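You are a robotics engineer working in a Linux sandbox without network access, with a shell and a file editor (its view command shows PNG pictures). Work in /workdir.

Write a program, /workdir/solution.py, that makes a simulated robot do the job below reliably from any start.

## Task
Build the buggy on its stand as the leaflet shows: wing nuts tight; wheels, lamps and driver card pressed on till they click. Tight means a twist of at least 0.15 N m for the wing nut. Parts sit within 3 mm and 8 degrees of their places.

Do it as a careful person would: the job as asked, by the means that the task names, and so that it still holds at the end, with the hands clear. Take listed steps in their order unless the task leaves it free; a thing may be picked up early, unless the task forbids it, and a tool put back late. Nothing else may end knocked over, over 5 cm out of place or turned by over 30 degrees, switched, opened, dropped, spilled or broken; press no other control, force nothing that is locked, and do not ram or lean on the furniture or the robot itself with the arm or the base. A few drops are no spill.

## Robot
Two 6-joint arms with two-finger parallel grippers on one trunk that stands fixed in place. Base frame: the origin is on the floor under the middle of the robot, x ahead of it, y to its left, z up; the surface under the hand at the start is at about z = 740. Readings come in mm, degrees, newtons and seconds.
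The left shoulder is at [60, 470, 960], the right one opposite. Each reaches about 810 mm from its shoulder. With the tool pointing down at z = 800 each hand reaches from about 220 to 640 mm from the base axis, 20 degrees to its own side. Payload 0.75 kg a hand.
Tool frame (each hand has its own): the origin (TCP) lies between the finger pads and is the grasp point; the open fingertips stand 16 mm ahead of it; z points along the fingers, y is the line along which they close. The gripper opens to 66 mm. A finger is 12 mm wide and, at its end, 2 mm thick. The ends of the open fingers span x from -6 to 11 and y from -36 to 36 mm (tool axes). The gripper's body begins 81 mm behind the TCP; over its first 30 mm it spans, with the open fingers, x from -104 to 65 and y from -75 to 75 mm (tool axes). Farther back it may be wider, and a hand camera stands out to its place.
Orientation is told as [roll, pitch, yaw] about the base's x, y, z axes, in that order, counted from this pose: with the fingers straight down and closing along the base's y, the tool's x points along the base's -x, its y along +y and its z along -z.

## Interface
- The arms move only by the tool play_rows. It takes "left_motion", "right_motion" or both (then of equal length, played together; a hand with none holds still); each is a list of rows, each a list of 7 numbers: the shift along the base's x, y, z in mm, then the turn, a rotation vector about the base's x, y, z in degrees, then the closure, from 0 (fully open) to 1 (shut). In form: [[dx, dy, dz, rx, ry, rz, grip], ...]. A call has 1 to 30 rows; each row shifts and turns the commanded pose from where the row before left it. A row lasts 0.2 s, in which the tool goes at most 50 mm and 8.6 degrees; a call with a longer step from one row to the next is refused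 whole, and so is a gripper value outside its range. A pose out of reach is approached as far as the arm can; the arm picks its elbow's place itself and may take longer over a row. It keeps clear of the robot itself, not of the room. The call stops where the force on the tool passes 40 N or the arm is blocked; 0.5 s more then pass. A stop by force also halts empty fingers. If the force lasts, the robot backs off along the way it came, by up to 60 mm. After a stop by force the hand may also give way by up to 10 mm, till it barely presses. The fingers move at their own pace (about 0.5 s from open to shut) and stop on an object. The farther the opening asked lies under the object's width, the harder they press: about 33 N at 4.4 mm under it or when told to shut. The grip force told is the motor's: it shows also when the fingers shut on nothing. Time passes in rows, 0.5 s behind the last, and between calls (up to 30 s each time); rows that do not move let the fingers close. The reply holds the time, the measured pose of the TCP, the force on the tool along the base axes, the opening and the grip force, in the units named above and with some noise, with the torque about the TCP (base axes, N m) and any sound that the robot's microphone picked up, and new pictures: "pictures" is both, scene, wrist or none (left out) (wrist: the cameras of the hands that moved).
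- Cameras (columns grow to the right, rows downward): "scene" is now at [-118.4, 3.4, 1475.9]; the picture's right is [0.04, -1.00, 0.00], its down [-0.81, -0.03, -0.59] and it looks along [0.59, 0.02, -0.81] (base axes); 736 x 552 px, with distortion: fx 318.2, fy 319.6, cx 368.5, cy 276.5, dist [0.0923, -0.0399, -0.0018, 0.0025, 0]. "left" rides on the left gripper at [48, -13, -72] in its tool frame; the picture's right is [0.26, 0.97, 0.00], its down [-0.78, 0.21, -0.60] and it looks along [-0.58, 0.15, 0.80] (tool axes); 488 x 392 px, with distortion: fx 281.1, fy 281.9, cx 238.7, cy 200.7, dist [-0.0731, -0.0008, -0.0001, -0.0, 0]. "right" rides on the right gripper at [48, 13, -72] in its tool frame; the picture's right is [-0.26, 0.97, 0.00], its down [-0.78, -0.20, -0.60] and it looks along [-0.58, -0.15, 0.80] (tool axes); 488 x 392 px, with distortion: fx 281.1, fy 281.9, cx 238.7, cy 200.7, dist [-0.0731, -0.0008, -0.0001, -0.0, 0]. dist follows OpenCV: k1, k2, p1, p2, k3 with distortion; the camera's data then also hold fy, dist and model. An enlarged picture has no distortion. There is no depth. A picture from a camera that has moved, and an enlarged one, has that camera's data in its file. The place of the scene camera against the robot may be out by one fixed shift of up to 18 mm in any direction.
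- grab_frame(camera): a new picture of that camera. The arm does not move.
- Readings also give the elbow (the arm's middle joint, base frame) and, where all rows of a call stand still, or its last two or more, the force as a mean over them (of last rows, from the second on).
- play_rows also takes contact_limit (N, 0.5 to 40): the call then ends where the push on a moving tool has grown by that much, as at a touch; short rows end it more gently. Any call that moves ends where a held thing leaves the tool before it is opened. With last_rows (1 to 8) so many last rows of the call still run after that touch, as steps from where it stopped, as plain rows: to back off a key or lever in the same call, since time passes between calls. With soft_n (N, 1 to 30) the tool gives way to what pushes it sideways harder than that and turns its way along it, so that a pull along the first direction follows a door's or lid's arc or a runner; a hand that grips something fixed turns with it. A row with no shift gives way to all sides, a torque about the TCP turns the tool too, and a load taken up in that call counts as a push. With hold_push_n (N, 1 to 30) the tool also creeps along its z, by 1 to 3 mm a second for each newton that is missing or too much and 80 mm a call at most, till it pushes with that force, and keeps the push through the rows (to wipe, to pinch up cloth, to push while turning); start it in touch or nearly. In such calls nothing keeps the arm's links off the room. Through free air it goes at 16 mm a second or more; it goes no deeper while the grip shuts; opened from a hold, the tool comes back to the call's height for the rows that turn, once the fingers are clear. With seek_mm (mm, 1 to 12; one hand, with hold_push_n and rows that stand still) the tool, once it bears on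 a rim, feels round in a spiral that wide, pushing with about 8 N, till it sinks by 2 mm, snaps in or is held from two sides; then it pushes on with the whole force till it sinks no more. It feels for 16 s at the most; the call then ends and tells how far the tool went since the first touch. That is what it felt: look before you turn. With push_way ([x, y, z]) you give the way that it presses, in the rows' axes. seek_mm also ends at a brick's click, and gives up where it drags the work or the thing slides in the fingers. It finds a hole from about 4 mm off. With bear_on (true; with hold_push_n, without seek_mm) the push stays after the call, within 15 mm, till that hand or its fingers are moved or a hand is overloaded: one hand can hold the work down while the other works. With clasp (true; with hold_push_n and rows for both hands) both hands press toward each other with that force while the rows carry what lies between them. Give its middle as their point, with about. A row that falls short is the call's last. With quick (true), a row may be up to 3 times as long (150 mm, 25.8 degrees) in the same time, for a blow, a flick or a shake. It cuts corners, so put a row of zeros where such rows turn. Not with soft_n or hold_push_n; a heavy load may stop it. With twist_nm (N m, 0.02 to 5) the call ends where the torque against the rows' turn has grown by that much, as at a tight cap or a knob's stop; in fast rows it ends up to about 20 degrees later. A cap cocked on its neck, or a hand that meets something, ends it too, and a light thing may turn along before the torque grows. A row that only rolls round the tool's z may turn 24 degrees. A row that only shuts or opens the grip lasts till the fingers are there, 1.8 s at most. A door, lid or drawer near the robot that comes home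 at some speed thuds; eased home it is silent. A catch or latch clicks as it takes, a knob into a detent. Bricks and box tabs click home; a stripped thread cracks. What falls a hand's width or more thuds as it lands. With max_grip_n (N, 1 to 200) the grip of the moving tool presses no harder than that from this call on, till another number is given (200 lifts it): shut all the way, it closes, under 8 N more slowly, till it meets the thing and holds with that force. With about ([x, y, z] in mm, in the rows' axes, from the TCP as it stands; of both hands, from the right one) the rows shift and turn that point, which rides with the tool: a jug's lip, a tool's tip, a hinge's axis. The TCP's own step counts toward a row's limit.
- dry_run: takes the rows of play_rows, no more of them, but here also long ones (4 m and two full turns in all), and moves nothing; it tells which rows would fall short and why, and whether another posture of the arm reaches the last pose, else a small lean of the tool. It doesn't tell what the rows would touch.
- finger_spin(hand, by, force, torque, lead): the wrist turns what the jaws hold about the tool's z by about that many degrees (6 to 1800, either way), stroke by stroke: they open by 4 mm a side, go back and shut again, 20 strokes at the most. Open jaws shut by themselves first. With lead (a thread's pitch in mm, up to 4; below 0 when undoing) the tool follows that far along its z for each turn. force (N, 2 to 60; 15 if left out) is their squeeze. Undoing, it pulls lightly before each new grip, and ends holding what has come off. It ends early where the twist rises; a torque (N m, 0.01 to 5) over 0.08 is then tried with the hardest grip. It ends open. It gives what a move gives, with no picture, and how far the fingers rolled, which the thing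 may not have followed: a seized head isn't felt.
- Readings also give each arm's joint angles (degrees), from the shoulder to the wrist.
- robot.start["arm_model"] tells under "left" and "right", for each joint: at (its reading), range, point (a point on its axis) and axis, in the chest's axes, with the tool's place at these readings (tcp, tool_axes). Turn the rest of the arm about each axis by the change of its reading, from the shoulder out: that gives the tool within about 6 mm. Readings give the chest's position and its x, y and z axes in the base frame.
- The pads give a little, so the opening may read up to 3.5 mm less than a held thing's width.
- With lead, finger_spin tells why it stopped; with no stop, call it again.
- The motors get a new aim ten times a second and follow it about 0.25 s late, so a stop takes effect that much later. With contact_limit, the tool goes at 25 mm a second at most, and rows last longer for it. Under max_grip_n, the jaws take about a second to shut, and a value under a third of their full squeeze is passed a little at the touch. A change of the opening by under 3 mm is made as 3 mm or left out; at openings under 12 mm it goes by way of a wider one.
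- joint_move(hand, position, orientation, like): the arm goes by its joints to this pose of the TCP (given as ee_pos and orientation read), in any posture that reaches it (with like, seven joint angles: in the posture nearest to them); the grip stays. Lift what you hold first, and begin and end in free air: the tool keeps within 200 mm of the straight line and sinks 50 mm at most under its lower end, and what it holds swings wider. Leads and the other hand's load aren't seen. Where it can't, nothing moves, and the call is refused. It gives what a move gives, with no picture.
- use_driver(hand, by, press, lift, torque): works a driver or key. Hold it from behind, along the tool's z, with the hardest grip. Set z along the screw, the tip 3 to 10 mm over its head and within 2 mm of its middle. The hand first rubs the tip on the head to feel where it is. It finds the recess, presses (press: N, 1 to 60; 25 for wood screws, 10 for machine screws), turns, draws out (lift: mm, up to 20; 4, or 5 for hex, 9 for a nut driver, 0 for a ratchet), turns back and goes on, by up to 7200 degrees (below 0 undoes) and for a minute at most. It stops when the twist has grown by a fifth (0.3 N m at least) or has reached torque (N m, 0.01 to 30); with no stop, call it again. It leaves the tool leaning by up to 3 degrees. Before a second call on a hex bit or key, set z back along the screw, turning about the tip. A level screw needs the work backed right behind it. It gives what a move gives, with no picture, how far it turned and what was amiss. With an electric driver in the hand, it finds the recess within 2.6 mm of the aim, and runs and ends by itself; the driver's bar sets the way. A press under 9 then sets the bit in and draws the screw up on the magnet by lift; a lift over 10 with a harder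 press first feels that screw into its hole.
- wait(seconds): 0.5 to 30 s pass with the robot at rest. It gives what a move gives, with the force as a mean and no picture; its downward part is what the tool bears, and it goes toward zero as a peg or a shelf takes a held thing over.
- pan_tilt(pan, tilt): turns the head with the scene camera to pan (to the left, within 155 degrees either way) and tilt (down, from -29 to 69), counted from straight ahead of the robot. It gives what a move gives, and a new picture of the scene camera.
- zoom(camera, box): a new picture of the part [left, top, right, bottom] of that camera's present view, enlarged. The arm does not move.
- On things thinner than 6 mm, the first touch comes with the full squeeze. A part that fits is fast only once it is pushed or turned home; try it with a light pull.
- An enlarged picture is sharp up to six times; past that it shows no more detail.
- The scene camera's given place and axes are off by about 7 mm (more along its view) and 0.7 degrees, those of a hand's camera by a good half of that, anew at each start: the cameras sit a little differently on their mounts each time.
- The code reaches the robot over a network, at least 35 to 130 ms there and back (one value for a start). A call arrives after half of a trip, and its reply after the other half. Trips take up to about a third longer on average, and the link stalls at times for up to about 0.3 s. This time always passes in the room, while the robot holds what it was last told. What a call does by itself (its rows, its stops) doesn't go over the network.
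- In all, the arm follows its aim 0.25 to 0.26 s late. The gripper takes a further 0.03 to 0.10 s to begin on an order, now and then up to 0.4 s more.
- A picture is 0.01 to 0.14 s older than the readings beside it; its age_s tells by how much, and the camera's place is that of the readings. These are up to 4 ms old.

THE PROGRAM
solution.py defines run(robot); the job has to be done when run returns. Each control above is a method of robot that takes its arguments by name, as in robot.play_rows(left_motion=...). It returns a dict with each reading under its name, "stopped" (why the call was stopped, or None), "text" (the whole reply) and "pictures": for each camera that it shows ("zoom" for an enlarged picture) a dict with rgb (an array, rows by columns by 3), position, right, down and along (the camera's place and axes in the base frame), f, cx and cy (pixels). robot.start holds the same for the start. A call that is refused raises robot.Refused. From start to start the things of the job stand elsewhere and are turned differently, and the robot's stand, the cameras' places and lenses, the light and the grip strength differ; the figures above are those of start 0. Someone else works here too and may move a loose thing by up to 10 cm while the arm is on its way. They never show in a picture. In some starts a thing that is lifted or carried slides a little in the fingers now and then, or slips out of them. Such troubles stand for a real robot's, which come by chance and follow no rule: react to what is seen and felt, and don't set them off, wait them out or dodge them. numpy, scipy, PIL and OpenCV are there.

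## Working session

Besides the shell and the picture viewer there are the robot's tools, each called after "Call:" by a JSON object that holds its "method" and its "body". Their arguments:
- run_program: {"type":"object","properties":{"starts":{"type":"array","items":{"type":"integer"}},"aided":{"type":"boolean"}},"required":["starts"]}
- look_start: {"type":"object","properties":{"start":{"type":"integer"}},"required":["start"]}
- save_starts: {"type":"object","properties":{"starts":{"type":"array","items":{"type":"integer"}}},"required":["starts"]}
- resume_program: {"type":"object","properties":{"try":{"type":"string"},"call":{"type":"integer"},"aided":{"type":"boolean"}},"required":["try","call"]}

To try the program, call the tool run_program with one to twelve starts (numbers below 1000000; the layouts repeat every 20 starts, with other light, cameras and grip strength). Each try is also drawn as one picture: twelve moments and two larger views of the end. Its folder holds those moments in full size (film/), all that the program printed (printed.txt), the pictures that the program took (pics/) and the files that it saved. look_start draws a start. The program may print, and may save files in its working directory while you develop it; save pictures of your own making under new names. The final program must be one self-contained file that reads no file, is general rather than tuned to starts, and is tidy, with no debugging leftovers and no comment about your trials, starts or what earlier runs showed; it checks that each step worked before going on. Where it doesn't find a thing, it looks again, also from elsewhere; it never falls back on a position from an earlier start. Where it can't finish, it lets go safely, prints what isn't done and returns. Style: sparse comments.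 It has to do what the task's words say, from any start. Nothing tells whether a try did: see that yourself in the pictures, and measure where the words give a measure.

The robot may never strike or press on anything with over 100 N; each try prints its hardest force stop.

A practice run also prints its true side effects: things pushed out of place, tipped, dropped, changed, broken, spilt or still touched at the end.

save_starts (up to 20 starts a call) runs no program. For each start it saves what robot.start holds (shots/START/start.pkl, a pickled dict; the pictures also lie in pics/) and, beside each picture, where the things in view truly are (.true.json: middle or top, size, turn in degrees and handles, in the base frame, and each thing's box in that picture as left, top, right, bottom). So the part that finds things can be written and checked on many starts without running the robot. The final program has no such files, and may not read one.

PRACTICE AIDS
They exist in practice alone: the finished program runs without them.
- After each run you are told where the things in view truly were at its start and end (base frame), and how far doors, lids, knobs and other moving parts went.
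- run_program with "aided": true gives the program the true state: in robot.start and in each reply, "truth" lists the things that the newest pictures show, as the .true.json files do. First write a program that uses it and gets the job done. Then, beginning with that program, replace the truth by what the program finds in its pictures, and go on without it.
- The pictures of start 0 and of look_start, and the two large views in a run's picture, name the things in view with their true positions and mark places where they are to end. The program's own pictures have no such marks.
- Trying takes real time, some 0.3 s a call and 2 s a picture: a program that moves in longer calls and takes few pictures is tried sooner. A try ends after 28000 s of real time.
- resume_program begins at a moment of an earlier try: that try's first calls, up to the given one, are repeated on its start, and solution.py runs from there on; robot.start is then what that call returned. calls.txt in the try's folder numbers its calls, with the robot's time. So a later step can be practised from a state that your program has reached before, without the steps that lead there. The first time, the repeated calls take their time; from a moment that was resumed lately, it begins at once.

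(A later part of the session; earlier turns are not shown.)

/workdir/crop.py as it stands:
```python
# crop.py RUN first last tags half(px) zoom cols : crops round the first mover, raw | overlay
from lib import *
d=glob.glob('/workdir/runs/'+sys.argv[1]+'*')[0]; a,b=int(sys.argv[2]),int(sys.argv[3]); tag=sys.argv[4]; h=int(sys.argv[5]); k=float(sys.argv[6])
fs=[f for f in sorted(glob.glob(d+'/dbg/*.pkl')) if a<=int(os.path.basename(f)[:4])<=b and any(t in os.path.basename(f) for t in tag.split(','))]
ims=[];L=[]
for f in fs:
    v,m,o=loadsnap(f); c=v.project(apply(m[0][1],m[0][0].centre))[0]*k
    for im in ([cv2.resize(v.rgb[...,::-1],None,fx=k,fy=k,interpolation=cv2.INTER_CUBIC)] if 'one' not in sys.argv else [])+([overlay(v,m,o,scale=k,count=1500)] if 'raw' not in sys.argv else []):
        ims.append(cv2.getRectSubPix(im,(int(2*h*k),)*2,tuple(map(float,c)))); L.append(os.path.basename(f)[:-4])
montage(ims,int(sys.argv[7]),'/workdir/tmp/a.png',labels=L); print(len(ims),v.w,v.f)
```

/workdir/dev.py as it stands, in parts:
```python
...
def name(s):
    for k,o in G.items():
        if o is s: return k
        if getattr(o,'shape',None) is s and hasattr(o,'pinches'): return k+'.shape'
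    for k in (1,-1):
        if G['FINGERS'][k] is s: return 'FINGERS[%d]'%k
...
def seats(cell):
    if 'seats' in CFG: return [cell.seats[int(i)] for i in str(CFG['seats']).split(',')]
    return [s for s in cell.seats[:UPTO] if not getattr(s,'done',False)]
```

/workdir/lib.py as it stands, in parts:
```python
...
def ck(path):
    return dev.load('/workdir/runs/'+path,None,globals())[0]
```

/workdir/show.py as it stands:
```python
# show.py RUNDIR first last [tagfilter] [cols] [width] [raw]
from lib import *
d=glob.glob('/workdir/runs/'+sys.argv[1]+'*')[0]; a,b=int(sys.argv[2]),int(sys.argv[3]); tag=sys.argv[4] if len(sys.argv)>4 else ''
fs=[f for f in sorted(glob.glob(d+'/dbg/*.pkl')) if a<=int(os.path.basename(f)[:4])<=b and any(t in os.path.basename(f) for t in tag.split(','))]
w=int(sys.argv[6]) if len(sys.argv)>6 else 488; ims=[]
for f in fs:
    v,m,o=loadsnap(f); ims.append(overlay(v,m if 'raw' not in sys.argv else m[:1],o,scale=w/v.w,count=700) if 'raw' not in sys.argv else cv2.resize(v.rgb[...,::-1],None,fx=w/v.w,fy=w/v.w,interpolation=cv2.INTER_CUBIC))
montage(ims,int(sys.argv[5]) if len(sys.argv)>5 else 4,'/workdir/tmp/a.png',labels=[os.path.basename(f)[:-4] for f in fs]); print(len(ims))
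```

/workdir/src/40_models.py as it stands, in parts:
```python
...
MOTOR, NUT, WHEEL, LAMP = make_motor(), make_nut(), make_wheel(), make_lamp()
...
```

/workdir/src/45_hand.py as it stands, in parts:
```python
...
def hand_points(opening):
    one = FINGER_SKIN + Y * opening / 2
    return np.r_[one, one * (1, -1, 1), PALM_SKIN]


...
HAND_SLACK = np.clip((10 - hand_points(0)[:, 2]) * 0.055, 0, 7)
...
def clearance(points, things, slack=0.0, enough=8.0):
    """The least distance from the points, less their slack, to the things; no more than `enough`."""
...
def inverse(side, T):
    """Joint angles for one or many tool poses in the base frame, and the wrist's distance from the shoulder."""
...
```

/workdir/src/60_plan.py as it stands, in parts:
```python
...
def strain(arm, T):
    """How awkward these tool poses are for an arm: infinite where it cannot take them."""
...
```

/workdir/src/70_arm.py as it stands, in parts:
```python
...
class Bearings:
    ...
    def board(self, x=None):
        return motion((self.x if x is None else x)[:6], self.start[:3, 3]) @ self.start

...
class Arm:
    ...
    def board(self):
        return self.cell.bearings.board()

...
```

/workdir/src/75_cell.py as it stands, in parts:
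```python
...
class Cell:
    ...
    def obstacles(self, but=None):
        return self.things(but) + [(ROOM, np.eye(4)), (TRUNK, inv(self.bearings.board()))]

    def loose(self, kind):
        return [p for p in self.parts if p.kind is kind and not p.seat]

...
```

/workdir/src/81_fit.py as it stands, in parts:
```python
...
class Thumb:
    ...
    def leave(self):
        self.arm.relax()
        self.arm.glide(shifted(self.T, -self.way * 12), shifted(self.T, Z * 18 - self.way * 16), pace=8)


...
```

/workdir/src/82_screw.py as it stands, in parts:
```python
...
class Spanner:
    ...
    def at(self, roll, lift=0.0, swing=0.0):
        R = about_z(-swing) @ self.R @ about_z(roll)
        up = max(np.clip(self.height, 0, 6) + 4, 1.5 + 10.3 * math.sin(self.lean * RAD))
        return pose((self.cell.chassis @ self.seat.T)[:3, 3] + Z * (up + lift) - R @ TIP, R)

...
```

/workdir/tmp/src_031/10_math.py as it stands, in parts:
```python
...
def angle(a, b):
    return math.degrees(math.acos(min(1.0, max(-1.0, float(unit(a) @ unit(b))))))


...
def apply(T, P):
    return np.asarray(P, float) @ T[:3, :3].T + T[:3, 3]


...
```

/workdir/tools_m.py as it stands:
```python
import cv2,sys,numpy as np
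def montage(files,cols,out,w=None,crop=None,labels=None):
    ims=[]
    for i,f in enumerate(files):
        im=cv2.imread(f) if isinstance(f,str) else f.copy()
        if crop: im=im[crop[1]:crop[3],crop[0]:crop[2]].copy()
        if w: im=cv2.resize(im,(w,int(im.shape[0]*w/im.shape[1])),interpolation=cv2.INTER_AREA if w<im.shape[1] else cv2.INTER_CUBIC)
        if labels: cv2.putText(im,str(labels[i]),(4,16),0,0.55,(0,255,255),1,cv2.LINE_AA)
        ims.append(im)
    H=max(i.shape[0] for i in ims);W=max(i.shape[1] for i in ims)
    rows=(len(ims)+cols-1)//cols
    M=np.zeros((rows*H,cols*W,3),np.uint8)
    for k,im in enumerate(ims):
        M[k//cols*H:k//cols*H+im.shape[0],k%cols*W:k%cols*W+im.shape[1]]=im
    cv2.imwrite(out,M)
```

```bash
cd /workdir; grep -vE " (look|load|chassis|key) |  (glide|creep|stroke) " runs/032_start12/log.txt | cut -c1-190
```

```text
280 0s PLACED front wing nut [-0.3 -0.1 -0.6 0.9 0.1 0.1] out [-0.6] 0.76 96.39
282 517s nut [-56.0 -0.4 27.7] turned -0.64 tilt 1.78 0.78 1
284 529s STOP stopped in row 24 (left hand): the torque grew by the amount asked; the commanded pose is now the measured one
284 529s rolled -62.56 65.04 off [0.7 -0.5 -2.1] w 16.00 twist -0.11
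289 535s nut [-55.1 1.0 29.7] turned 2.93 tilt 0.65 0.67 1
292 540s swing -16.67 twist -0.04 idle 0.16 off [1.5 -2.0 1.7 -0.3 -0.2 0.1] F [5.2 -7.0 -0.1] w 16.00
293 542s swing -8.33 twist -0.03 idle 0.16 off [0.6 -3.4 1.6 -0.6 -0.2 0.1] F [-2.7 2.2 4.2] w 15.20
294 543s swing 0.00 twist -0.01 idle 0.16 off [-0.1 -3.5 1.4 -0.4 0.1 0.1] F [-8.6 9.7 4.9] w 16.00
295 544s swing 8.33 twist 0.02 idle 0.16 off [-1.1 -4.6 1.8 -0.7 0.0 0.2] F [-3.1 1.3 7.9] w 16.00
296 545s swing 16.67 twist -0.04 idle 0.16 off [-1.9 -5.5 1.9 -1.0 -0.1 -0.0] F [-1.9 -0.9 9.1] w 16.00
297 546s swing 25.00 twist 0.05 idle 0.16 off [-3.5 -6.1 1.7 -0.5 0.2 -0.1] F [-10.5 10.4 8.4] w 16.00
301 550s nut [-55.0 0.6 30.2] turned 32.56 tilt 1.50 0.65 2
304 556s STOP stopped in row 10 (left hand): the torque grew by the amount asked; the commanded pose is now the measured one
304 556s rolled -152.45 -106.37 off [-0.2 -0.9 0.0] w 14.40 twist 0.27
309 561s nut [-55.1 0.8 30.3] turned -2.98 tilt 1.59 0.69 1
313 568s swing -16.67 twist 0.03 idle 0.13 off [-0.6 -0.7 -0.1 -0.2 -0.0 0.2] F [2.3 -5.1 4.7] w 16.00
314 569s swing -8.33 twist 0.28 idle 0.13 off [-0.9 -0.6 -0.1 -0.2 0.3 0.5] F [-9.4 6.8 2.3] w 17.20
315 570s swing 0.00 twist 0.21 idle 0.13 off [-1.2 -0.8 -0.1 -0.0 0.5 0.5] F [-10.8 10.6 4.2] w 18.00
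316 571s swing 8.33 twist 0.52 idle 0.13 off [-1.5 -0.5 -0.1 -0.2 0.5 0.9] F [-4.1 3.0 5.1] w 18.00
320 576s nut [-55.3 0.8 30.0] turned 7.26 tilt 0.65 0.66 1
320 576s TIGHT 0.52 1.56
320 576s CHECKPOINT DONE front wing nut real 100
320 576s leg rear left wheel left 0.20 True lean 16.47 open 66.00 [0.0 0.0 1.0]
322 578s part wheel [0.4 -0.2 0.8 -0.3 3.4 0.5] 0.68 199.25
324 580s part wheel [-0.0 0.2 -0.4 -0.1 1.9 -0.1] 0.70 164.35
326 582s pinch off [-0.2 -0.3 0.1 0.1 0.3 0.0]
327 584s width 50.80 52
331 587s    seen aside [-1.2 0.0 14.7] h [10.1] turn [0.2 0.0 1.6] F [-7.1 5.1 -0.4]
333 589s    seen aside [1.0 0.0 0.7] h [6.1] turn [-0.2 0.0 0.1] F [-10.3 8.0 1.8]
336 591s    seen aside [0.2 0.0 0.4] h [-2.9] turn [-0.4 0.0 0.1] F [-11.1 8.2 2.1]
338 592s    seen aside [0.8 0.0 0.3] h [-8.1] turn [-0.1 0.0 -0.1] F [-13.3 10.7 4.3]
338 592s ENTERED rear left wheel 0
338 592s CHECKPOINT entered real 130
339 593s thumb right 0.00 [85.1 -215.0 0.0] lean 0.00
346 602s thumb off [0.7 0.5 0.6 0.1 -0.0 0.0]
348 604s push 6 gone [0.8 -0.8 -0.2] F [-9.2 13.0 5.8] (array([ 2.3,  1.5, 26.9]), array([1.14775216, 0.42618728, 0.29400539]))
350 606s push 9 gone [0.9 -0.9 -0.3] F [-8.6 15.7 8.2] (array([-1.4, -2.3, 27.9]), array([1.16210569, 0.43379382, 0.28772387]))
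352 607s push 12 gone [1.1 -1.0 -0.3] F [-11.1 22.2 9.1] (array([ 3.1, -1.3, 28.9]), array([1.28296783, 0.34506268, 0.18084378]))
354 609s push 15 gone [1.3 -2.6 -1.3] F [-2.8 18.6 7.8] (array([ 3.3, -2.3, 28.7]), array([1.40403702, 0.25651248, 0.17429974]))
355 610s SOUND ['snap']
356 611s push 18 gone [1.0 -3.3 -1.1] F [-6.3 22.9 8.4] (array([-0.7, -5.3, 29.3]), array([1.43159851, 0.17164428, 0.16768366]))
361 617s CHECKPOINT in rear left wheel real 207
362 617s PLACED rear left wheel [2.1 -2.3 0.6 -0.5 1.0 -1.5] out [-2.3] 0.57 128.58
362 617s CHECKPOINT DONE rear left wheel real 208
362 617s leg bumper left 0.03 True lean 7.96 open 34.00 [0.0 0.0 1.0]
365 627s part bumper [0.3 -0.6 0.1 -0.7 0.5 -0.0] 0.55 172.33
367 629s part bumper [0.0 0.1 -0.2 -0.1 -0.1 0.0] 0.71 213.54
372 634s pinch off [0.7 0.3 0.4 -0.0 -0.2 0.0]
373 634s width 16.80 18.00
377 640s    seen aside [-2.4 0.1 0.0] h [22.7 23.0] turn [-0.3 1.3 -0.0] F [-6.4 9.6 0.5]
379 642s    seen aside [0.2 -0.1 0.0] h [5.3 5.4] turn [-0.1 0.3 -0.1] F [-6.4 8.9 1.8]
386 649s    seen aside [-2.8 2.7 0.0] h [3.4 3.8] turn [-0.3 0.1 -0.5] F [-6.7 8.8 2.0]
396 659s    seen aside [-0.3 0.7 0.0] h [4.3 4.4] turn [-0.1 0.3 0.3] F [-5.3 7.0 2.1]
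406 669s    seen aside [-0.7 3.2 0.0] h [2.5 2.1] turn [0.3 0.2 -0.5] F [-5.0 10.2 1.8]
411 673s    seen aside [-0.0 2.0 0.0] h [-2.9 -3.4] turn [0.5 0.4 -0.0] F [-6.2 9.5 2.9]
413 675s    seen aside [0.4 -0.3 0.0] h [-14.1 -14.1] turn [0.1 0.2 0.3] F [-0.5 1.7 3.1]
413 675s ENTERED bumper 10
413 675s CHECKPOINT entered real 316
415 678s CHECKPOINT in bumper real 321
416 678s PLACED bumper [-0.3 0.7 0.5 -0.5 0.9 -0.1] out [0.3 0.8] 0.80 230.78
416 678s CHECKPOINT DONE bumper real 324
416 678s leg left lamp right 15.04 False lean 16.73 open 24 [0.0 0.0 1.0]
419 689s part lamp [-0.3 1.0 0.0 -0.1 -0.0 -0.6] 0.76 72.82
421 693s part lamp [-0.0 0.1 -0.0 -0.2 -0.0 -0.0] 0.73 91.63
424 696s pinch off [0.2 0.2 0.7 0.2 0.0 -0.1]
425 697s width 12.80 14
434 714s part lamp [0.4 0.1 0.0 0.0 0.0 -0.3] 0.84 71.97
434 714s leg left lamp left 6.05 True lean 37.46 open 24 [0.0 0.0 1.0]
437 724s part lamp [0.0 -0.1 0.0 0.1 0.0 0.7] 0.89 93.05
439 726s part lamp [-0.1 -0.2 0.1 0.0 0.0 -0.3] 0.84 101.07
440 727s pinch off [0.5 0.5 0.7 0.2 -0.1 -0.1]
441 728s width 12.80 14
449 740s part lamp [0.7 -3.1 0.0 0.1 -0.0 1.1] 0.89 95.05
449 740s leg left lamp left 5.71 True lean 37.42 open 24 [0.0 0.0 1.0]
450 740s part lamp [0.0 0.1 0.0 0.1 -0.0 0.0] 0.89 95.08
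452 742s part lamp [-0.1 0.1 0.0 0.1 -0.0 0.0] 0.86 100.05
454 744s pinch off [-0.3 -0.3 -0.6 0.2 -0.2 -0.0]
455 745s width 12.80 14
463 754s part lamp [0.6 -3.2 0.0 0.1 -0.0 1.1] 0.88 98.07
463 754s leg left lamp left 5.72 True lean 37.42 open 19 [0.0 0.0 1.0]
464 754s part lamp [0.0 0.0 0.0 0.1 -0.0 0.1] 0.87 98.07
466 756s part lamp [-0.2 0.2 0.1 0.0 -0.0 -1.0] 0.86 101.08
469 759s pinch off [0.9 -0.2 -0.1 0.2 -0.0 0.3]
470 760s width 12.80 14
478 770s part lamp [0.8 -3.0 0.0 0.1 -0.0 0.9] 0.88 96.08
478 770s leg left lamp left 5.72 True lean 37.42 open 24 [0.0 0.0 1.0]
479 770s part lamp [0.0 -0.0 -0.0 0.1 -0.0 0.0] 0.89 95.07
481 772s part lamp [0.0 0.1 0.0 0.1 -0.0 0.2] 0.86 102.08
483 774s pinch off [0.0 0.0 -0.3 0.1 0.1 0.1]
484 775s width 12.80 14
492 784s part lamp [1.2 -3.5 0.0 0.1 -0.0 1.2] 0.89 98.08
492 784s TROUBLE the lamp cannot be held as its seat demands
498 793s leg left lamp left 5.75 True lean 37.49 open 30 [0.0 0.0 1.0]
500 805s part lamp [-0.0 -0.1 -0.0 0.1 -0.0 -1.2] 0.87 92.07
502 807s part lamp [-0.2 0.1 0.0 0.0 -0.0 -0.7] 0.84 100.08
504 809s pinch off [-0.4 -0.8 0.6 -0.1 -0.1 -0.0]
505 810s width 12.80 14
513 820s part lamp [0.4 -3.3 0.0 0.1 -0.0 0.6] 0.88 98.05
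513 820s leg left lamp left 5.72 True lean 37.43 open 24 [0.0 0.0 1.0]
514 820s part lamp [0.0 0.0 0.0 0.1 -0.0 0.0] 0.89 98.05
516 822s part lamp [-0.0 0.1 0.0 0.1 -0.0 0.1] 0.87 100.05
518 824s pinch off [-0.1 -0.6 0.6 -0.1 -0.1 -0.0]
519 825s width 12.80 14
527 835s part lamp [0.0 -2.9 0.0 0.1 -0.0 1.0] 0.89 98.08
527 835s leg left lamp left 5.72 True lean 37.43 open 24 [0.0 0.0 1.0]
528 835s part lamp [0.0 0.1 0.0 0.1 -0.0 -0.0] 0.89 99.08
530 836s part lamp [-0.1 0.1 0.0 0.1 -0.0 -0.4] 0.85 99.05
532 838s pinch off [-0.2 0.5 0.5 0.2 0.1 0.1]
533 839s width 12.80 14
538 849s    seen aside [-0.6 3.0 0.0] h [18.4] turn [0.8 0.7 0.0] F [0.9 1.8 2.9]
540 850s    seen aside [-2.4 -1.1 0.0] h [4.4] turn [0.6 0.1 0.0] F [-4.7 3.7 4.2]
548 857s    seen aside [0.5 0.9 0.0] h [-2.9] turn [2.0 0.3 -0.0] F [-5.2 3.1 4.7]
550 858s    seen aside [0.5 0.4 0.0] h [-3.2] turn [-0.8 0.2 0.0] F [-1.9 3.4 11.0]
550 858s ENTERED left lamp 1
550 858s CHECKPOINT entered real 659
552 860s SOUND ['snap']
552 860s push 6 gone [0.1 0.3 -1.3] F [-2.0 3.8 16.3] None
555 864s CHECKPOINT in left lamp real 674
556 864s PLACED left lamp [0.4 -0.7 -0.4 0.2 0.1 0.3] out [-0.4] 0.89 64.40
556 864s CHECKPOINT DONE left lamp real 675
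556 864s leg driver card right 6.12 True lean 38.85 open 46.20 [0.0 0.0 1.0]
559 873s part driver card [1.6 3.5 -1.3 2.5 3.3 -0.2] 0.54 217.19
561 875s part driver card [1.3 1.6 -0.3 0.8 -1.5 1.2] 0.46 220.50
563 877s pinch off [-0.1 0.1 0.4 0.0 0.1 -0.2]
564 878s width 28.80 30.20
569 889s    seen aside [-0.2 -0.5 0.0] h [16.6 16.6] turn [0.1 2.4 -0.0] F [-3.9 -13.6 2.7]
571 891s    seen aside [1.7 -2.8 0.0] h [4.6 4.5] turn [0.1 -1.5 0.6] F [-3.3 -12.4 3.8]
574 893s    seen aside [-0.5 -0.5 0.0] h [-3.6 -3.7] turn [0.2 -1.0 0.5] F [-2.9 -12.8 3.4]
576 894s    seen aside [0.5 0.6 0.0] h [-7.7 -8.1] turn [0.6 0.1 0.7] F [-4.5 -14.9 4.6]
576 894s ENTERED driver card 0
576 894s CHECKPOINT entered real 719
578 896s push 6 gone [0.7 0.2 -0.6] F [-4.3 -9.7 10.3] None
579 897s SOUND ['snap']
579 897s push 9 gone [0.8 0.1 -1.3] F [-5.1 -12.3 12.7] None
582 900s CHECKPOINT in driver card real 735
583 900s PLACED driver card [-0.1 -0.3 0.1 -0.2 0.3 0.5] out [0.1 0.2] 0.49 91.52
583 900s CHECKPOINT DONE driver card real 736
583 900s leg battery right 0.87 True lean 37.48 open 33.40 [0.0 0.0 1.0]
585 906s part battery [-0.1 0.6 -0.0 -0.0 0.0 0.5] 0.54 147.84
587 908s part battery [-0.0 -0.0 -0.0 0.0 0.0 -0.4] 0.61 159.08
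589 910s pinch off [0.5 0.5 0.1 -0.0 -0.0 0.5]
590 911s width 16.40 17.40
594 919s    seen aside [-2.8 1.2 0.0] h [19.8 20.1] turn [-0.7 1.1 0.2] F [-9.8 -9.9 1.8]
596 921s    seen aside [1.5 -2.6 0.0] h [4.4 4.4] turn [-0.0 0.1 0.4] F [-7.9 -9.1 2.2]
599 922s    seen aside [-0.1 -0.2 0.0] h [-2.2 -2.2] turn [0.1 0.0 0.3] F [-6.9 -7.5 2.9]
601 924s    seen aside [0.1 1.2 0.0] h [-9.1 -9.2] turn [0.2 -0.9 0.6] F [1.3 2.8 2.5]
601 924s ENTERED battery 0
601 924s CHECKPOINT entered real 769
603 928s CHECKPOINT in battery real 776
604 928s PLACED battery [-0.1 0.4 -2.0 0.7 -0.0 0.2] out [-1.8 -2.1] 0.52 118.82
604 928s CHECKPOINT DONE battery real 777
604 928s leg flag mast right 1.41 True lean 54.50 open 24 [-0.4 0.1 0.9]
607 939s part flag mast [-2.1 2.0 0.2 0.8 1.6 1.0] 0.80 93.91
609 941s part flag mast [-0.6 0.0 0.1 -0.0 0.2 0.1] 0.77 121.89
610 942s pinch off [-0.5 -0.5 0.7 0.2 -0.3 0.1]
611 943s width 6.80 8
616 955s    seen aside [-2.0 0.9 0.0] h [21.4] turn [0.3 0.5 1.0] F [-11.8 -9.7 2.4]
618 957s    seen aside [2.2 -1.6 0.0] h [5.8] turn [0.5 -0.3 0.5] F [-7.7 -6.4 3.8]
624 962s    seen aside [0.4 -0.5 0.0] h [-2.6] turn [0.0 0.1 0.1] F [-9.2 -7.9 3.3]
626 964s    seen aside [0.6 -0.2 0.0] h [-13.7] turn [0.3 -0.1 -0.4] F [2.8 0.6 3.8]
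626 964s ENTERED flag mast 1
626 964s CHECKPOINT entered real 828
628 967s CHECKPOINT in flag mast real 833
629 967s PLACED flag mast [0.5 -0.0 0.8 0.3 -0.0 -0.2] out [0.8] 0.54 133.40
629 967s CHECKPOINT DONE flag mast real 834
```

View /workdir/runs/032_start12/film.png

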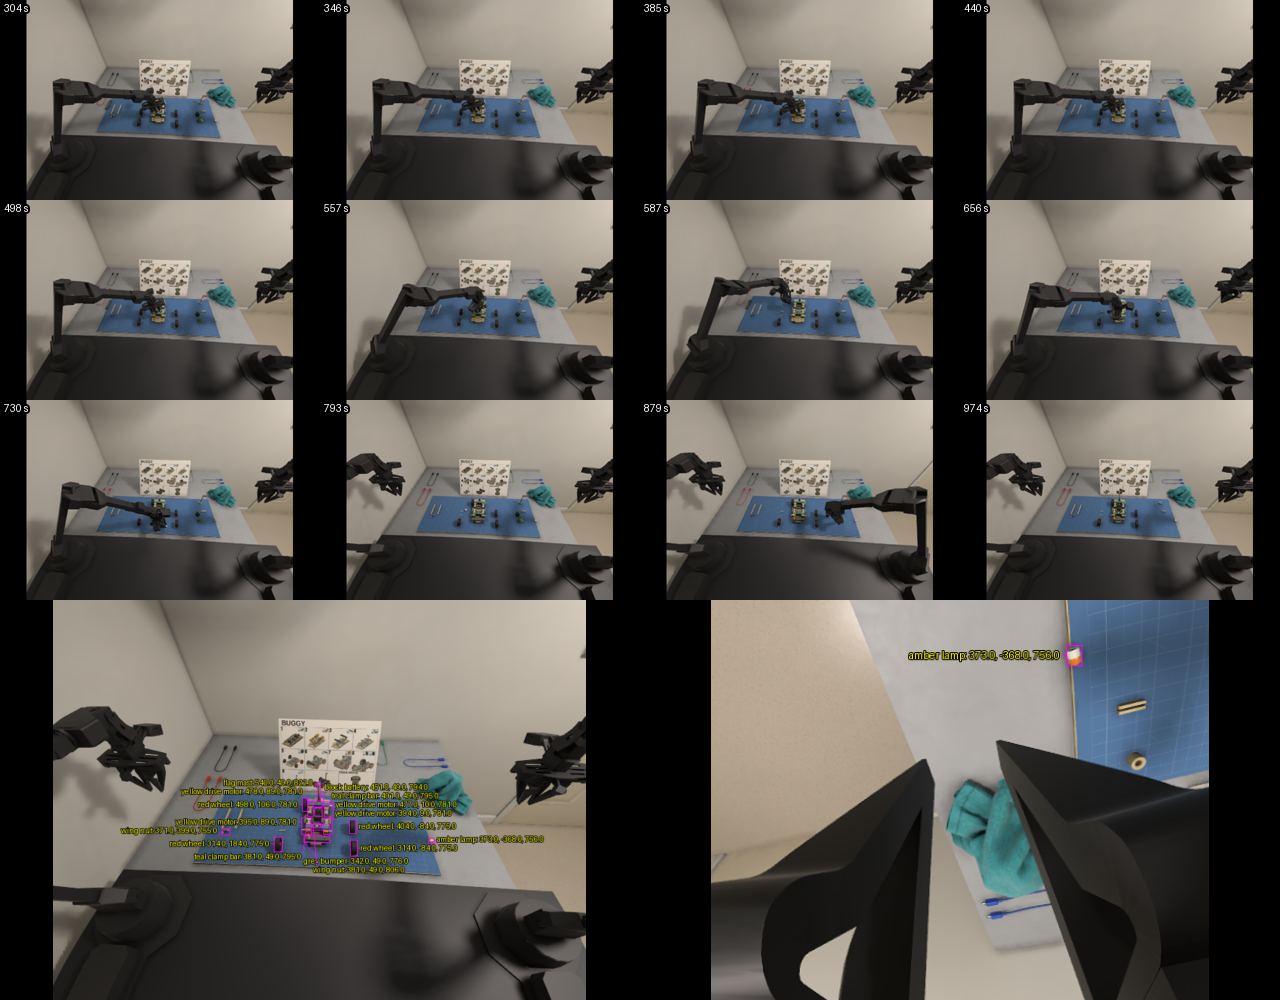

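```bash
cd /workdir; export OMP_NUM_THREADS=1; python crop.py 032_start12 280 320 nut 45 3.5 4; grep -E " (look|key) " runs/032_start12/log.txt | head -8 | cut -c1-200
```

```text
10 488 246.9
280 0s look left [0.1 0.0 -0.0 -0.0 -0.0 0.0] [0.3 0.3 0.3 0.1 0.1 0.1] 0.59 198.78 0
282 517s look left [0.4 0.1 -0.2 -0.1 0.1 -0.0] [0.5 0.5 0.5 0.2 0.2 0.2] 0.68 182.50 0
285 530s key right_mean force [0.32, -0.01, 0.01]
289 535s look left [0.5 0.1 0.2 -0.0 0.2 0.2] [0.6 0.6 0.5 0.2 0.2 0.2] 0.57 246.66 0
301 550s look left [0.6 0.2 0.6 -0.2 0.2 -0.0] [0.6 0.5 0.5 0.2 0.2 0.1] 0.56 232.34 0
304 556s key stopped in row 10 (left hand) the torque grew by the amount asked; the commanded pose is now the measured one
309 561s look left [0.5 0.4 0.1 -0.1 0.1 0.0] [0.6 0.5 0.5 0.2 0.2 0.1] 0.55 240.97 0
320 576s look left [0.5 0.3 0.4 -0.1 0.2 0.1] [0.6 0.5 0.5 0.2 0.2 0.1] 0.55 244.98 0
```

View /workdir/tmp/a.png

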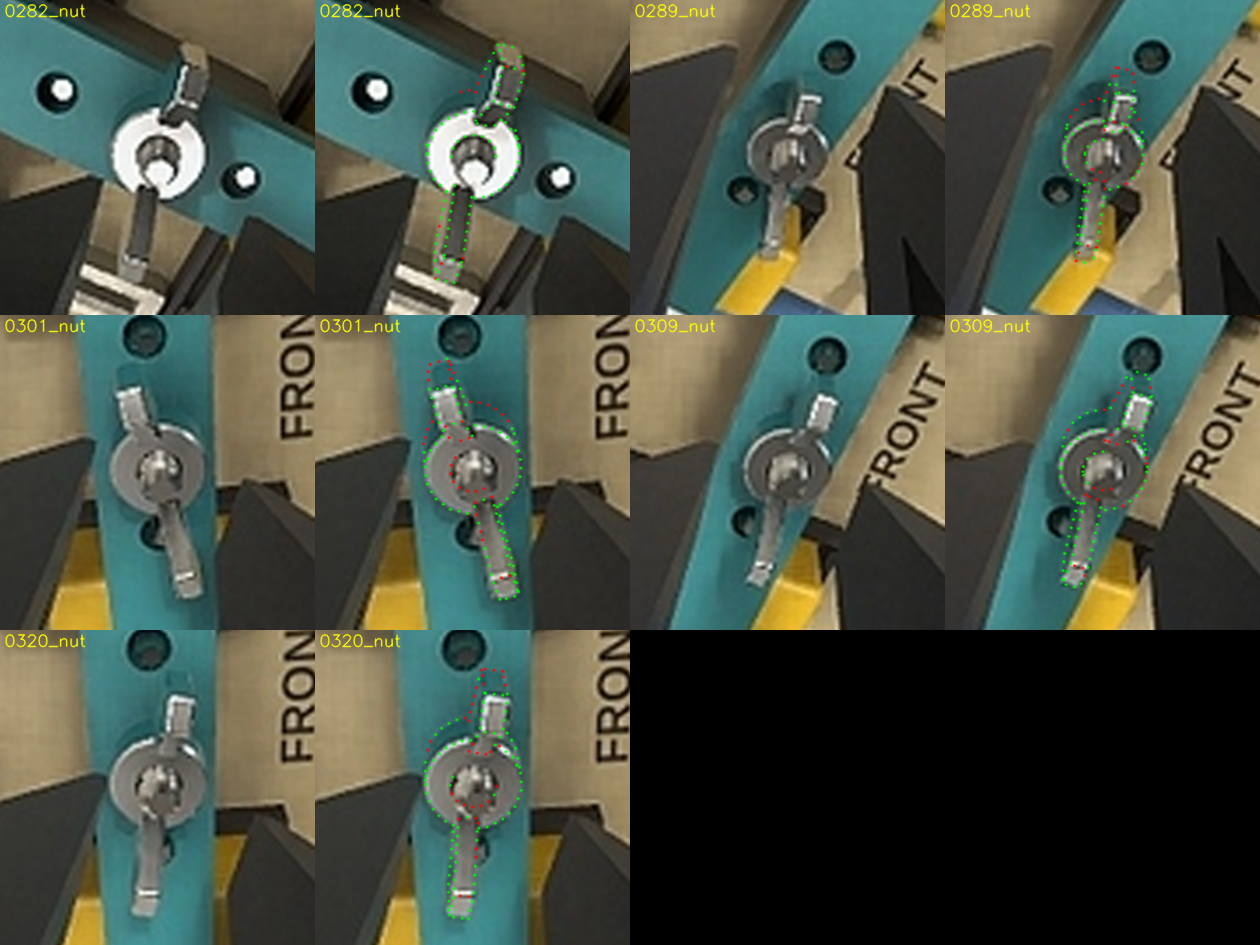

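```bash
cd /workdir; awk '$1>=377 && $1<=413' runs/032_start12/log.txt | grep -vE " (load|chassis|key) " | cut -c1-150; cat > t40.py <<'E'
from lib import *
cell=ck('032_start12/ck_416.pkl'); seat=cell.seats[13]
part=cell.loose(LAMP)[0]
for p in cell.loose(LAMP): print(p.T[:3,3],p.T[:3,2])
cell=ck('032_start12/ck_550.pkl'); f=cell.kw['fitting']; arm=f.arm
T=f.at(f.end); q,d=inverse(arm.side,arm.board@T); print(q,d,strain(arm,T),angle(T[:3,2],-Z),T[:3,2],f.leave.room,f.leave.opening)
for sh,U in cell.obstacles(): 
    c=clearance(apply(T,hand_points(19)),[(sh,U)],HAND_SLACK,4)
    if c<4: print(dev.name(sh),c)
E
python t40.py
```

```text
377 640s look left [0.1 -0.1 0.7 0.1 0.2 0.0] [0.6 0.5 0.5 0.2 0.2 0.2] 0.50 226.51 0
377 640s    seen aside [-2.4 0.1 0.0] h [22.7 23.0] turn [-0.3 1.3 -0.0] F [-6.4 9.6 0.5]
378 642s    glide aside [0.0 -0.1 0.0] h [5.1 5.2] turn [-0.1 -0.1 0.0] F [-6.4 8.9 1.8]
379 642s look left [0.3 -0.1 0.1 0.0 0.1 0.0] [0.4 0.3 0.3 0.1 0.1 0.1] 0.50 207.10 0
379 642s    seen aside [0.2 -0.1 0.0] h [5.3 5.4] turn [-0.1 0.3 -0.1] F [-6.4 8.9 1.8]
380 643s    creep aside [1.2 -0.9 0.0] h [1.5 1.5] turn [-0.0 0.4 -0.1] F [-6.1 8.3 1.9]
381 645s    glide aside [-0.1 -1.0 0.0] h [5.6 5.9] turn [-0.3 -0.3 -0.1] F [-6.0 8.0 0.8]
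382 646s    creep aside [0.0 -1.1 0.0] h [2.2 2.2] turn [-0.0 -0.0 -0.0] F [-6.3 7.8 2.1]
383 647s    glide aside [0.2 -1.7 0.0] h [5.7 6.3] turn [-0.6 -0.4 -0.1] F [-3.2 4.5 2.0]
384 648s    creep aside [0.4 -1.6 0.0] h [1.8 2.3] turn [-0.5 -0.3 -0.1] F [-3.9 3.1 2.2]
385 649s    glide aside [-2.8 2.5 0.0] h [4.1 4.0] turn [0.1 -0.1 -0.1] F [-6.7 8.8 2.0]
386 649s look left [0.1 0.0 -0.1 -0.0 0.1 -0.0] [0.4 0.3 0.3 0.1 0.1 0.1] 0.53 202.21 0
386 649s    seen aside [-2.8 2.7 0.0] h [3.4 3.8] turn [-0.3 0.1 -0.5] F [-6.7 8.8 2.0]
387 650s    creep aside [-0.6 -0.4 0.0] h [1.2 1.7] turn [-0.5 -0.0 -0.6] F [-6.4 8.7 1.8]
388 651s    stroke aside [0.1 -1.1 0.0] h [0.4 1.1] turn [-0.7 -0.1 -0.6] F [-7.0 7.2 6.5]
389 653s    glide aside [-2.2 0.9 0.0] h [2.3 2.4] turn [-0.1 0.0 -0.1] F [-5.7 9.0 1.8]
390 654s    creep aside [-1.9 0.4 0.0] h [1.2 1.3] turn [-0.1 0.0 -0.1] F [-6.5 9.3 2.1]
391 654s    stroke aside [0.2 -2.2 0.0] h [0.7 1.2] turn [-0.5 -0.3 -0.3] F [-6.7 7.2 5.6]
392 656s    glide aside [-0.9 2.2 0.0] h [3.9 3.8] turn [0.2 0.1 -0.1] F [-6.3 8.7 2.7]
393 657s    creep aside [0.5 -0.2 0.0] h [1.1 1.0] turn [0.1 0.0 -0.1] F [-6.9 9.8 2.0]
394 658s    stroke aside [1.6 -1.8 0.0] h [0.8 1.1] turn [-0.3 -0.2 -0.1] F [-6.0 6.4 5.0]
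395 659s    glide aside [-0.3 1.4 0.0] h [4.5 4.6] turn [-0.1 -0.0 -0.2] F [-5.3 7.0 2.1]
396 659s look left [-0.1 -0.1 0.0 0.0 0.0 0.0] [0.4 0.4 0.4 0.1 0.1 0.1] 0.52 211.56 0
396 659s    seen aside [-0.3 0.7 0.0] h [4.3 4.4] turn [-0.1 0.3 0.3] F [-5.3 7.0 2.1]
397 660s    creep aside [-0.2 0.3 0.0] h [1.5 1.7] turn [-0.1 0.3 0.3] F [-5.2 7.9 1.9]
398 661s    stroke aside [0.4 -1.2 0.0] h [0.4 1.0] turn [-0.5 0.2 0.4] F [-6.6 9.1 5.4]
399 663s    glide aside [1.0 1.0 0.0] h [4.4 4.6] turn [-0.2 -0.1 -0.1] F [-2.9 5.7 2.1]
400 664s    creep aside [0.7 1.2 0.0] h [0.9 0.9] turn [0.1 0.0 -0.1] F [-4.4 8.8 2.5]
401 664s    stroke aside [1.5 -0.9 0.0] h [0.9 1.1] turn [-0.2 -0.2 -0.1] F [-5.1 9.9 5.5]
402 666s    glide aside [1.1 1.2 0.0] h [3.9 4.3] turn [-0.3 -0.2 -0.1] F [-1.8 3.5 2.6]
403 667s    creep aside [0.7 1.0 0.0] h [0.6 0.7] turn [-0.1 -0.1 0.0] F [-3.3 8.0 2.8]
404 668s    stroke aside [0.9 0.2 0.0] h [0.6 0.8] turn [-0.2 -0.1 0.0] F [-4.9 9.1 5.4]
405 669s    glide aside [-0.7 2.5 0.0] h [2.6 2.1] turn [0.4 0.2 -0.3] F [-5.0 10.2 1.8]
406 669s look left [0.1 0.2 -0.1 0.0 0.0 0.0] [0.4 0.3 0.3 0.1 0.1 0.1] 0.50 207.13 0
406 669s    seen aside [-0.7 3.2 0.0] h [2.5 2.1] turn [0.3 0.2 -0.5] F [-5.0 10.2 1.8]
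407 670s    creep aside [0.6 1.4 0.0] h [1.2 0.8] turn [0.3 0.2 -0.5] F [-5.9 10.0 1.9]
408 671s    stroke aside [0.6 0.2 0.0] h [0.9 0.7] turn [0.1 0.1 -0.5] F [-6.1 10.0 5.6]
409 673s    glide aside [-1.8 2.5 0.0] h [2.3 1.9] turn [0.3 0.3 -0.0] F [-6.4 9.2 1.8]
410 673s    stroke aside [-0.4 1.3 0.0] h [-3.1 -3.4] turn [0.3 0.3 -0.0] F [-6.2 9.5 2.9]
411 673s look left [0.1 0.6 0.4 0.0 0.2 0.0] [0.3 0.3 0.3 0.1 0.1 0.1] 0.54 196.91 0
411 673s    seen aside [-0.0 2.0 0.0] h [-2.9 -3.4] turn [0.5 0.4 -0.0] F [-6.2 9.5 2.9]
413 675s look left [0.7 -0.6 -0.1 -0.0 0.0 -0.1] [0.3 0.3 0.3 0.1 0.1 0.1] 0.50 187.37 0
413 675s    seen aside [0.4 -0.3 0.0] h [-14.1 -14.1] turn [0.1 0.2 0.3] F [-0.5 1.7 3.1]
413 675s ENTERED bumper 10
413 675s CHECKPOINT entered real 316
[ -50.95 -421.94    5.85] [0.97 0.24 0.11]
[ 154.24 -359.9     7.04] [ 0.18 -0.98  0.  ]
[ 37.64  33.72 118.58 104.93  41.22  32.75] 358.90427183982484 0.6206697021769572 54.11076170523425 [ 0.01 -0.81 -0.59] 0.7958836804149598 30
BOARD -0.4273456199862986
BUMPER.shape 0.953833460097087
WHEEL.shape -0.27124693864786753
```

```bash
cd /workdir; export OMP_NUM_THREADS=1; grep -E " (chassis) " runs/032_start12/log.txt | cut -c1-150 | tail -28; python show.py 032_start12 386 413 ins 2 660
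```

```text
331 587s chassis [1.3 -1.6 0.4 -0.2 -0.0 -1.2] 0.49 375.76
333 589s chassis [1.3 -1.5 0.4 -0.2 -0.1 -1.4] 0.51 384.06
336 591s chassis [1.4 -1.5 0.4 -0.2 -0.0 -1.4] 0.63 349.45
338 592s chassis [1.4 -1.4 0.4 -0.1 0.0 -1.4] 0.63 304.37
377 640s chassis [0.2 0.3 -0.0 0.1 -0.0 -0.3] 0.46 247.00
379 642s chassis [0.2 0.2 -0.1 0.1 0.0 -0.3] 0.45 216.50
386 649s chassis [0.3 -0.3 -0.1 0.2 0.1 0.1] 0.45 195.80
396 659s chassis [0.2 0.3 0.0 0.1 0.0 -0.3] 0.45 217.63
406 669s chassis [0.3 -0.2 -0.1 0.2 0.1 -0.1] 0.45 204.02
411 673s chassis [-0.2 -0.3 0.3 0.0 0.0 -0.0] 0.47 181.69
413 675s chassis [-0.5 0.6 0.5 0.1 0.1 -0.3] 0.45 189.01
538 849s chassis [0.1 0.7 0.0 -0.0 -0.1 -0.4] 0.57 149.53
540 850s chassis [0.3 0.8 0.1 0.1 0.0 -0.5] 0.57 133.77
548 857s chassis [0.3 0.5 0.0 0.1 0.0 -0.4] 0.56 123.13
550 858s chassis [0.4 -0.3 -0.1 0.0 0.1 -0.1] 0.55 114.01
569 889s chassis [0.3 -0.3 -0.1 0.0 -0.1 0.0] 0.53 185.32
571 891s chassis [0.4 -0.2 -0.1 0.0 -0.1 0.1] 0.50 180.25
574 893s chassis [0.5 -0.3 -0.2 0.0 -0.1 0.1] 0.46 188.00
576 894s chassis [0.4 -0.2 -0.1 -0.0 -0.2 0.1] 0.47 175.08
594 919s chassis [0.4 -0.2 0.3 0.1 -0.1 -0.0] 0.60 143.89
596 921s chassis [0.2 -0.2 0.2 0.1 -0.2 -0.0] 0.60 133.91
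599 922s chassis [0.3 -0.2 0.3 0.0 -0.1 0.0] 0.63 141.27
601 924s chassis [0.1 -0.3 0.1 0.0 -0.1 0.0] 0.63 133.06
616 955s chassis [0.1 -0.3 -0.0 -0.0 0.0 0.1] 0.51 51.78
618 957s chassis [0.2 -0.4 -0.1 -0.0 -0.0 -0.0] 0.61 47.54
624 962s chassis [0.3 -0.3 -0.0 -0.0 0.0 -0.0] 0.62 38.53
626 964s chassis [0.4 0.2 -0.0 -0.0 -0.0 0.1] 0.62 46.83
5
```

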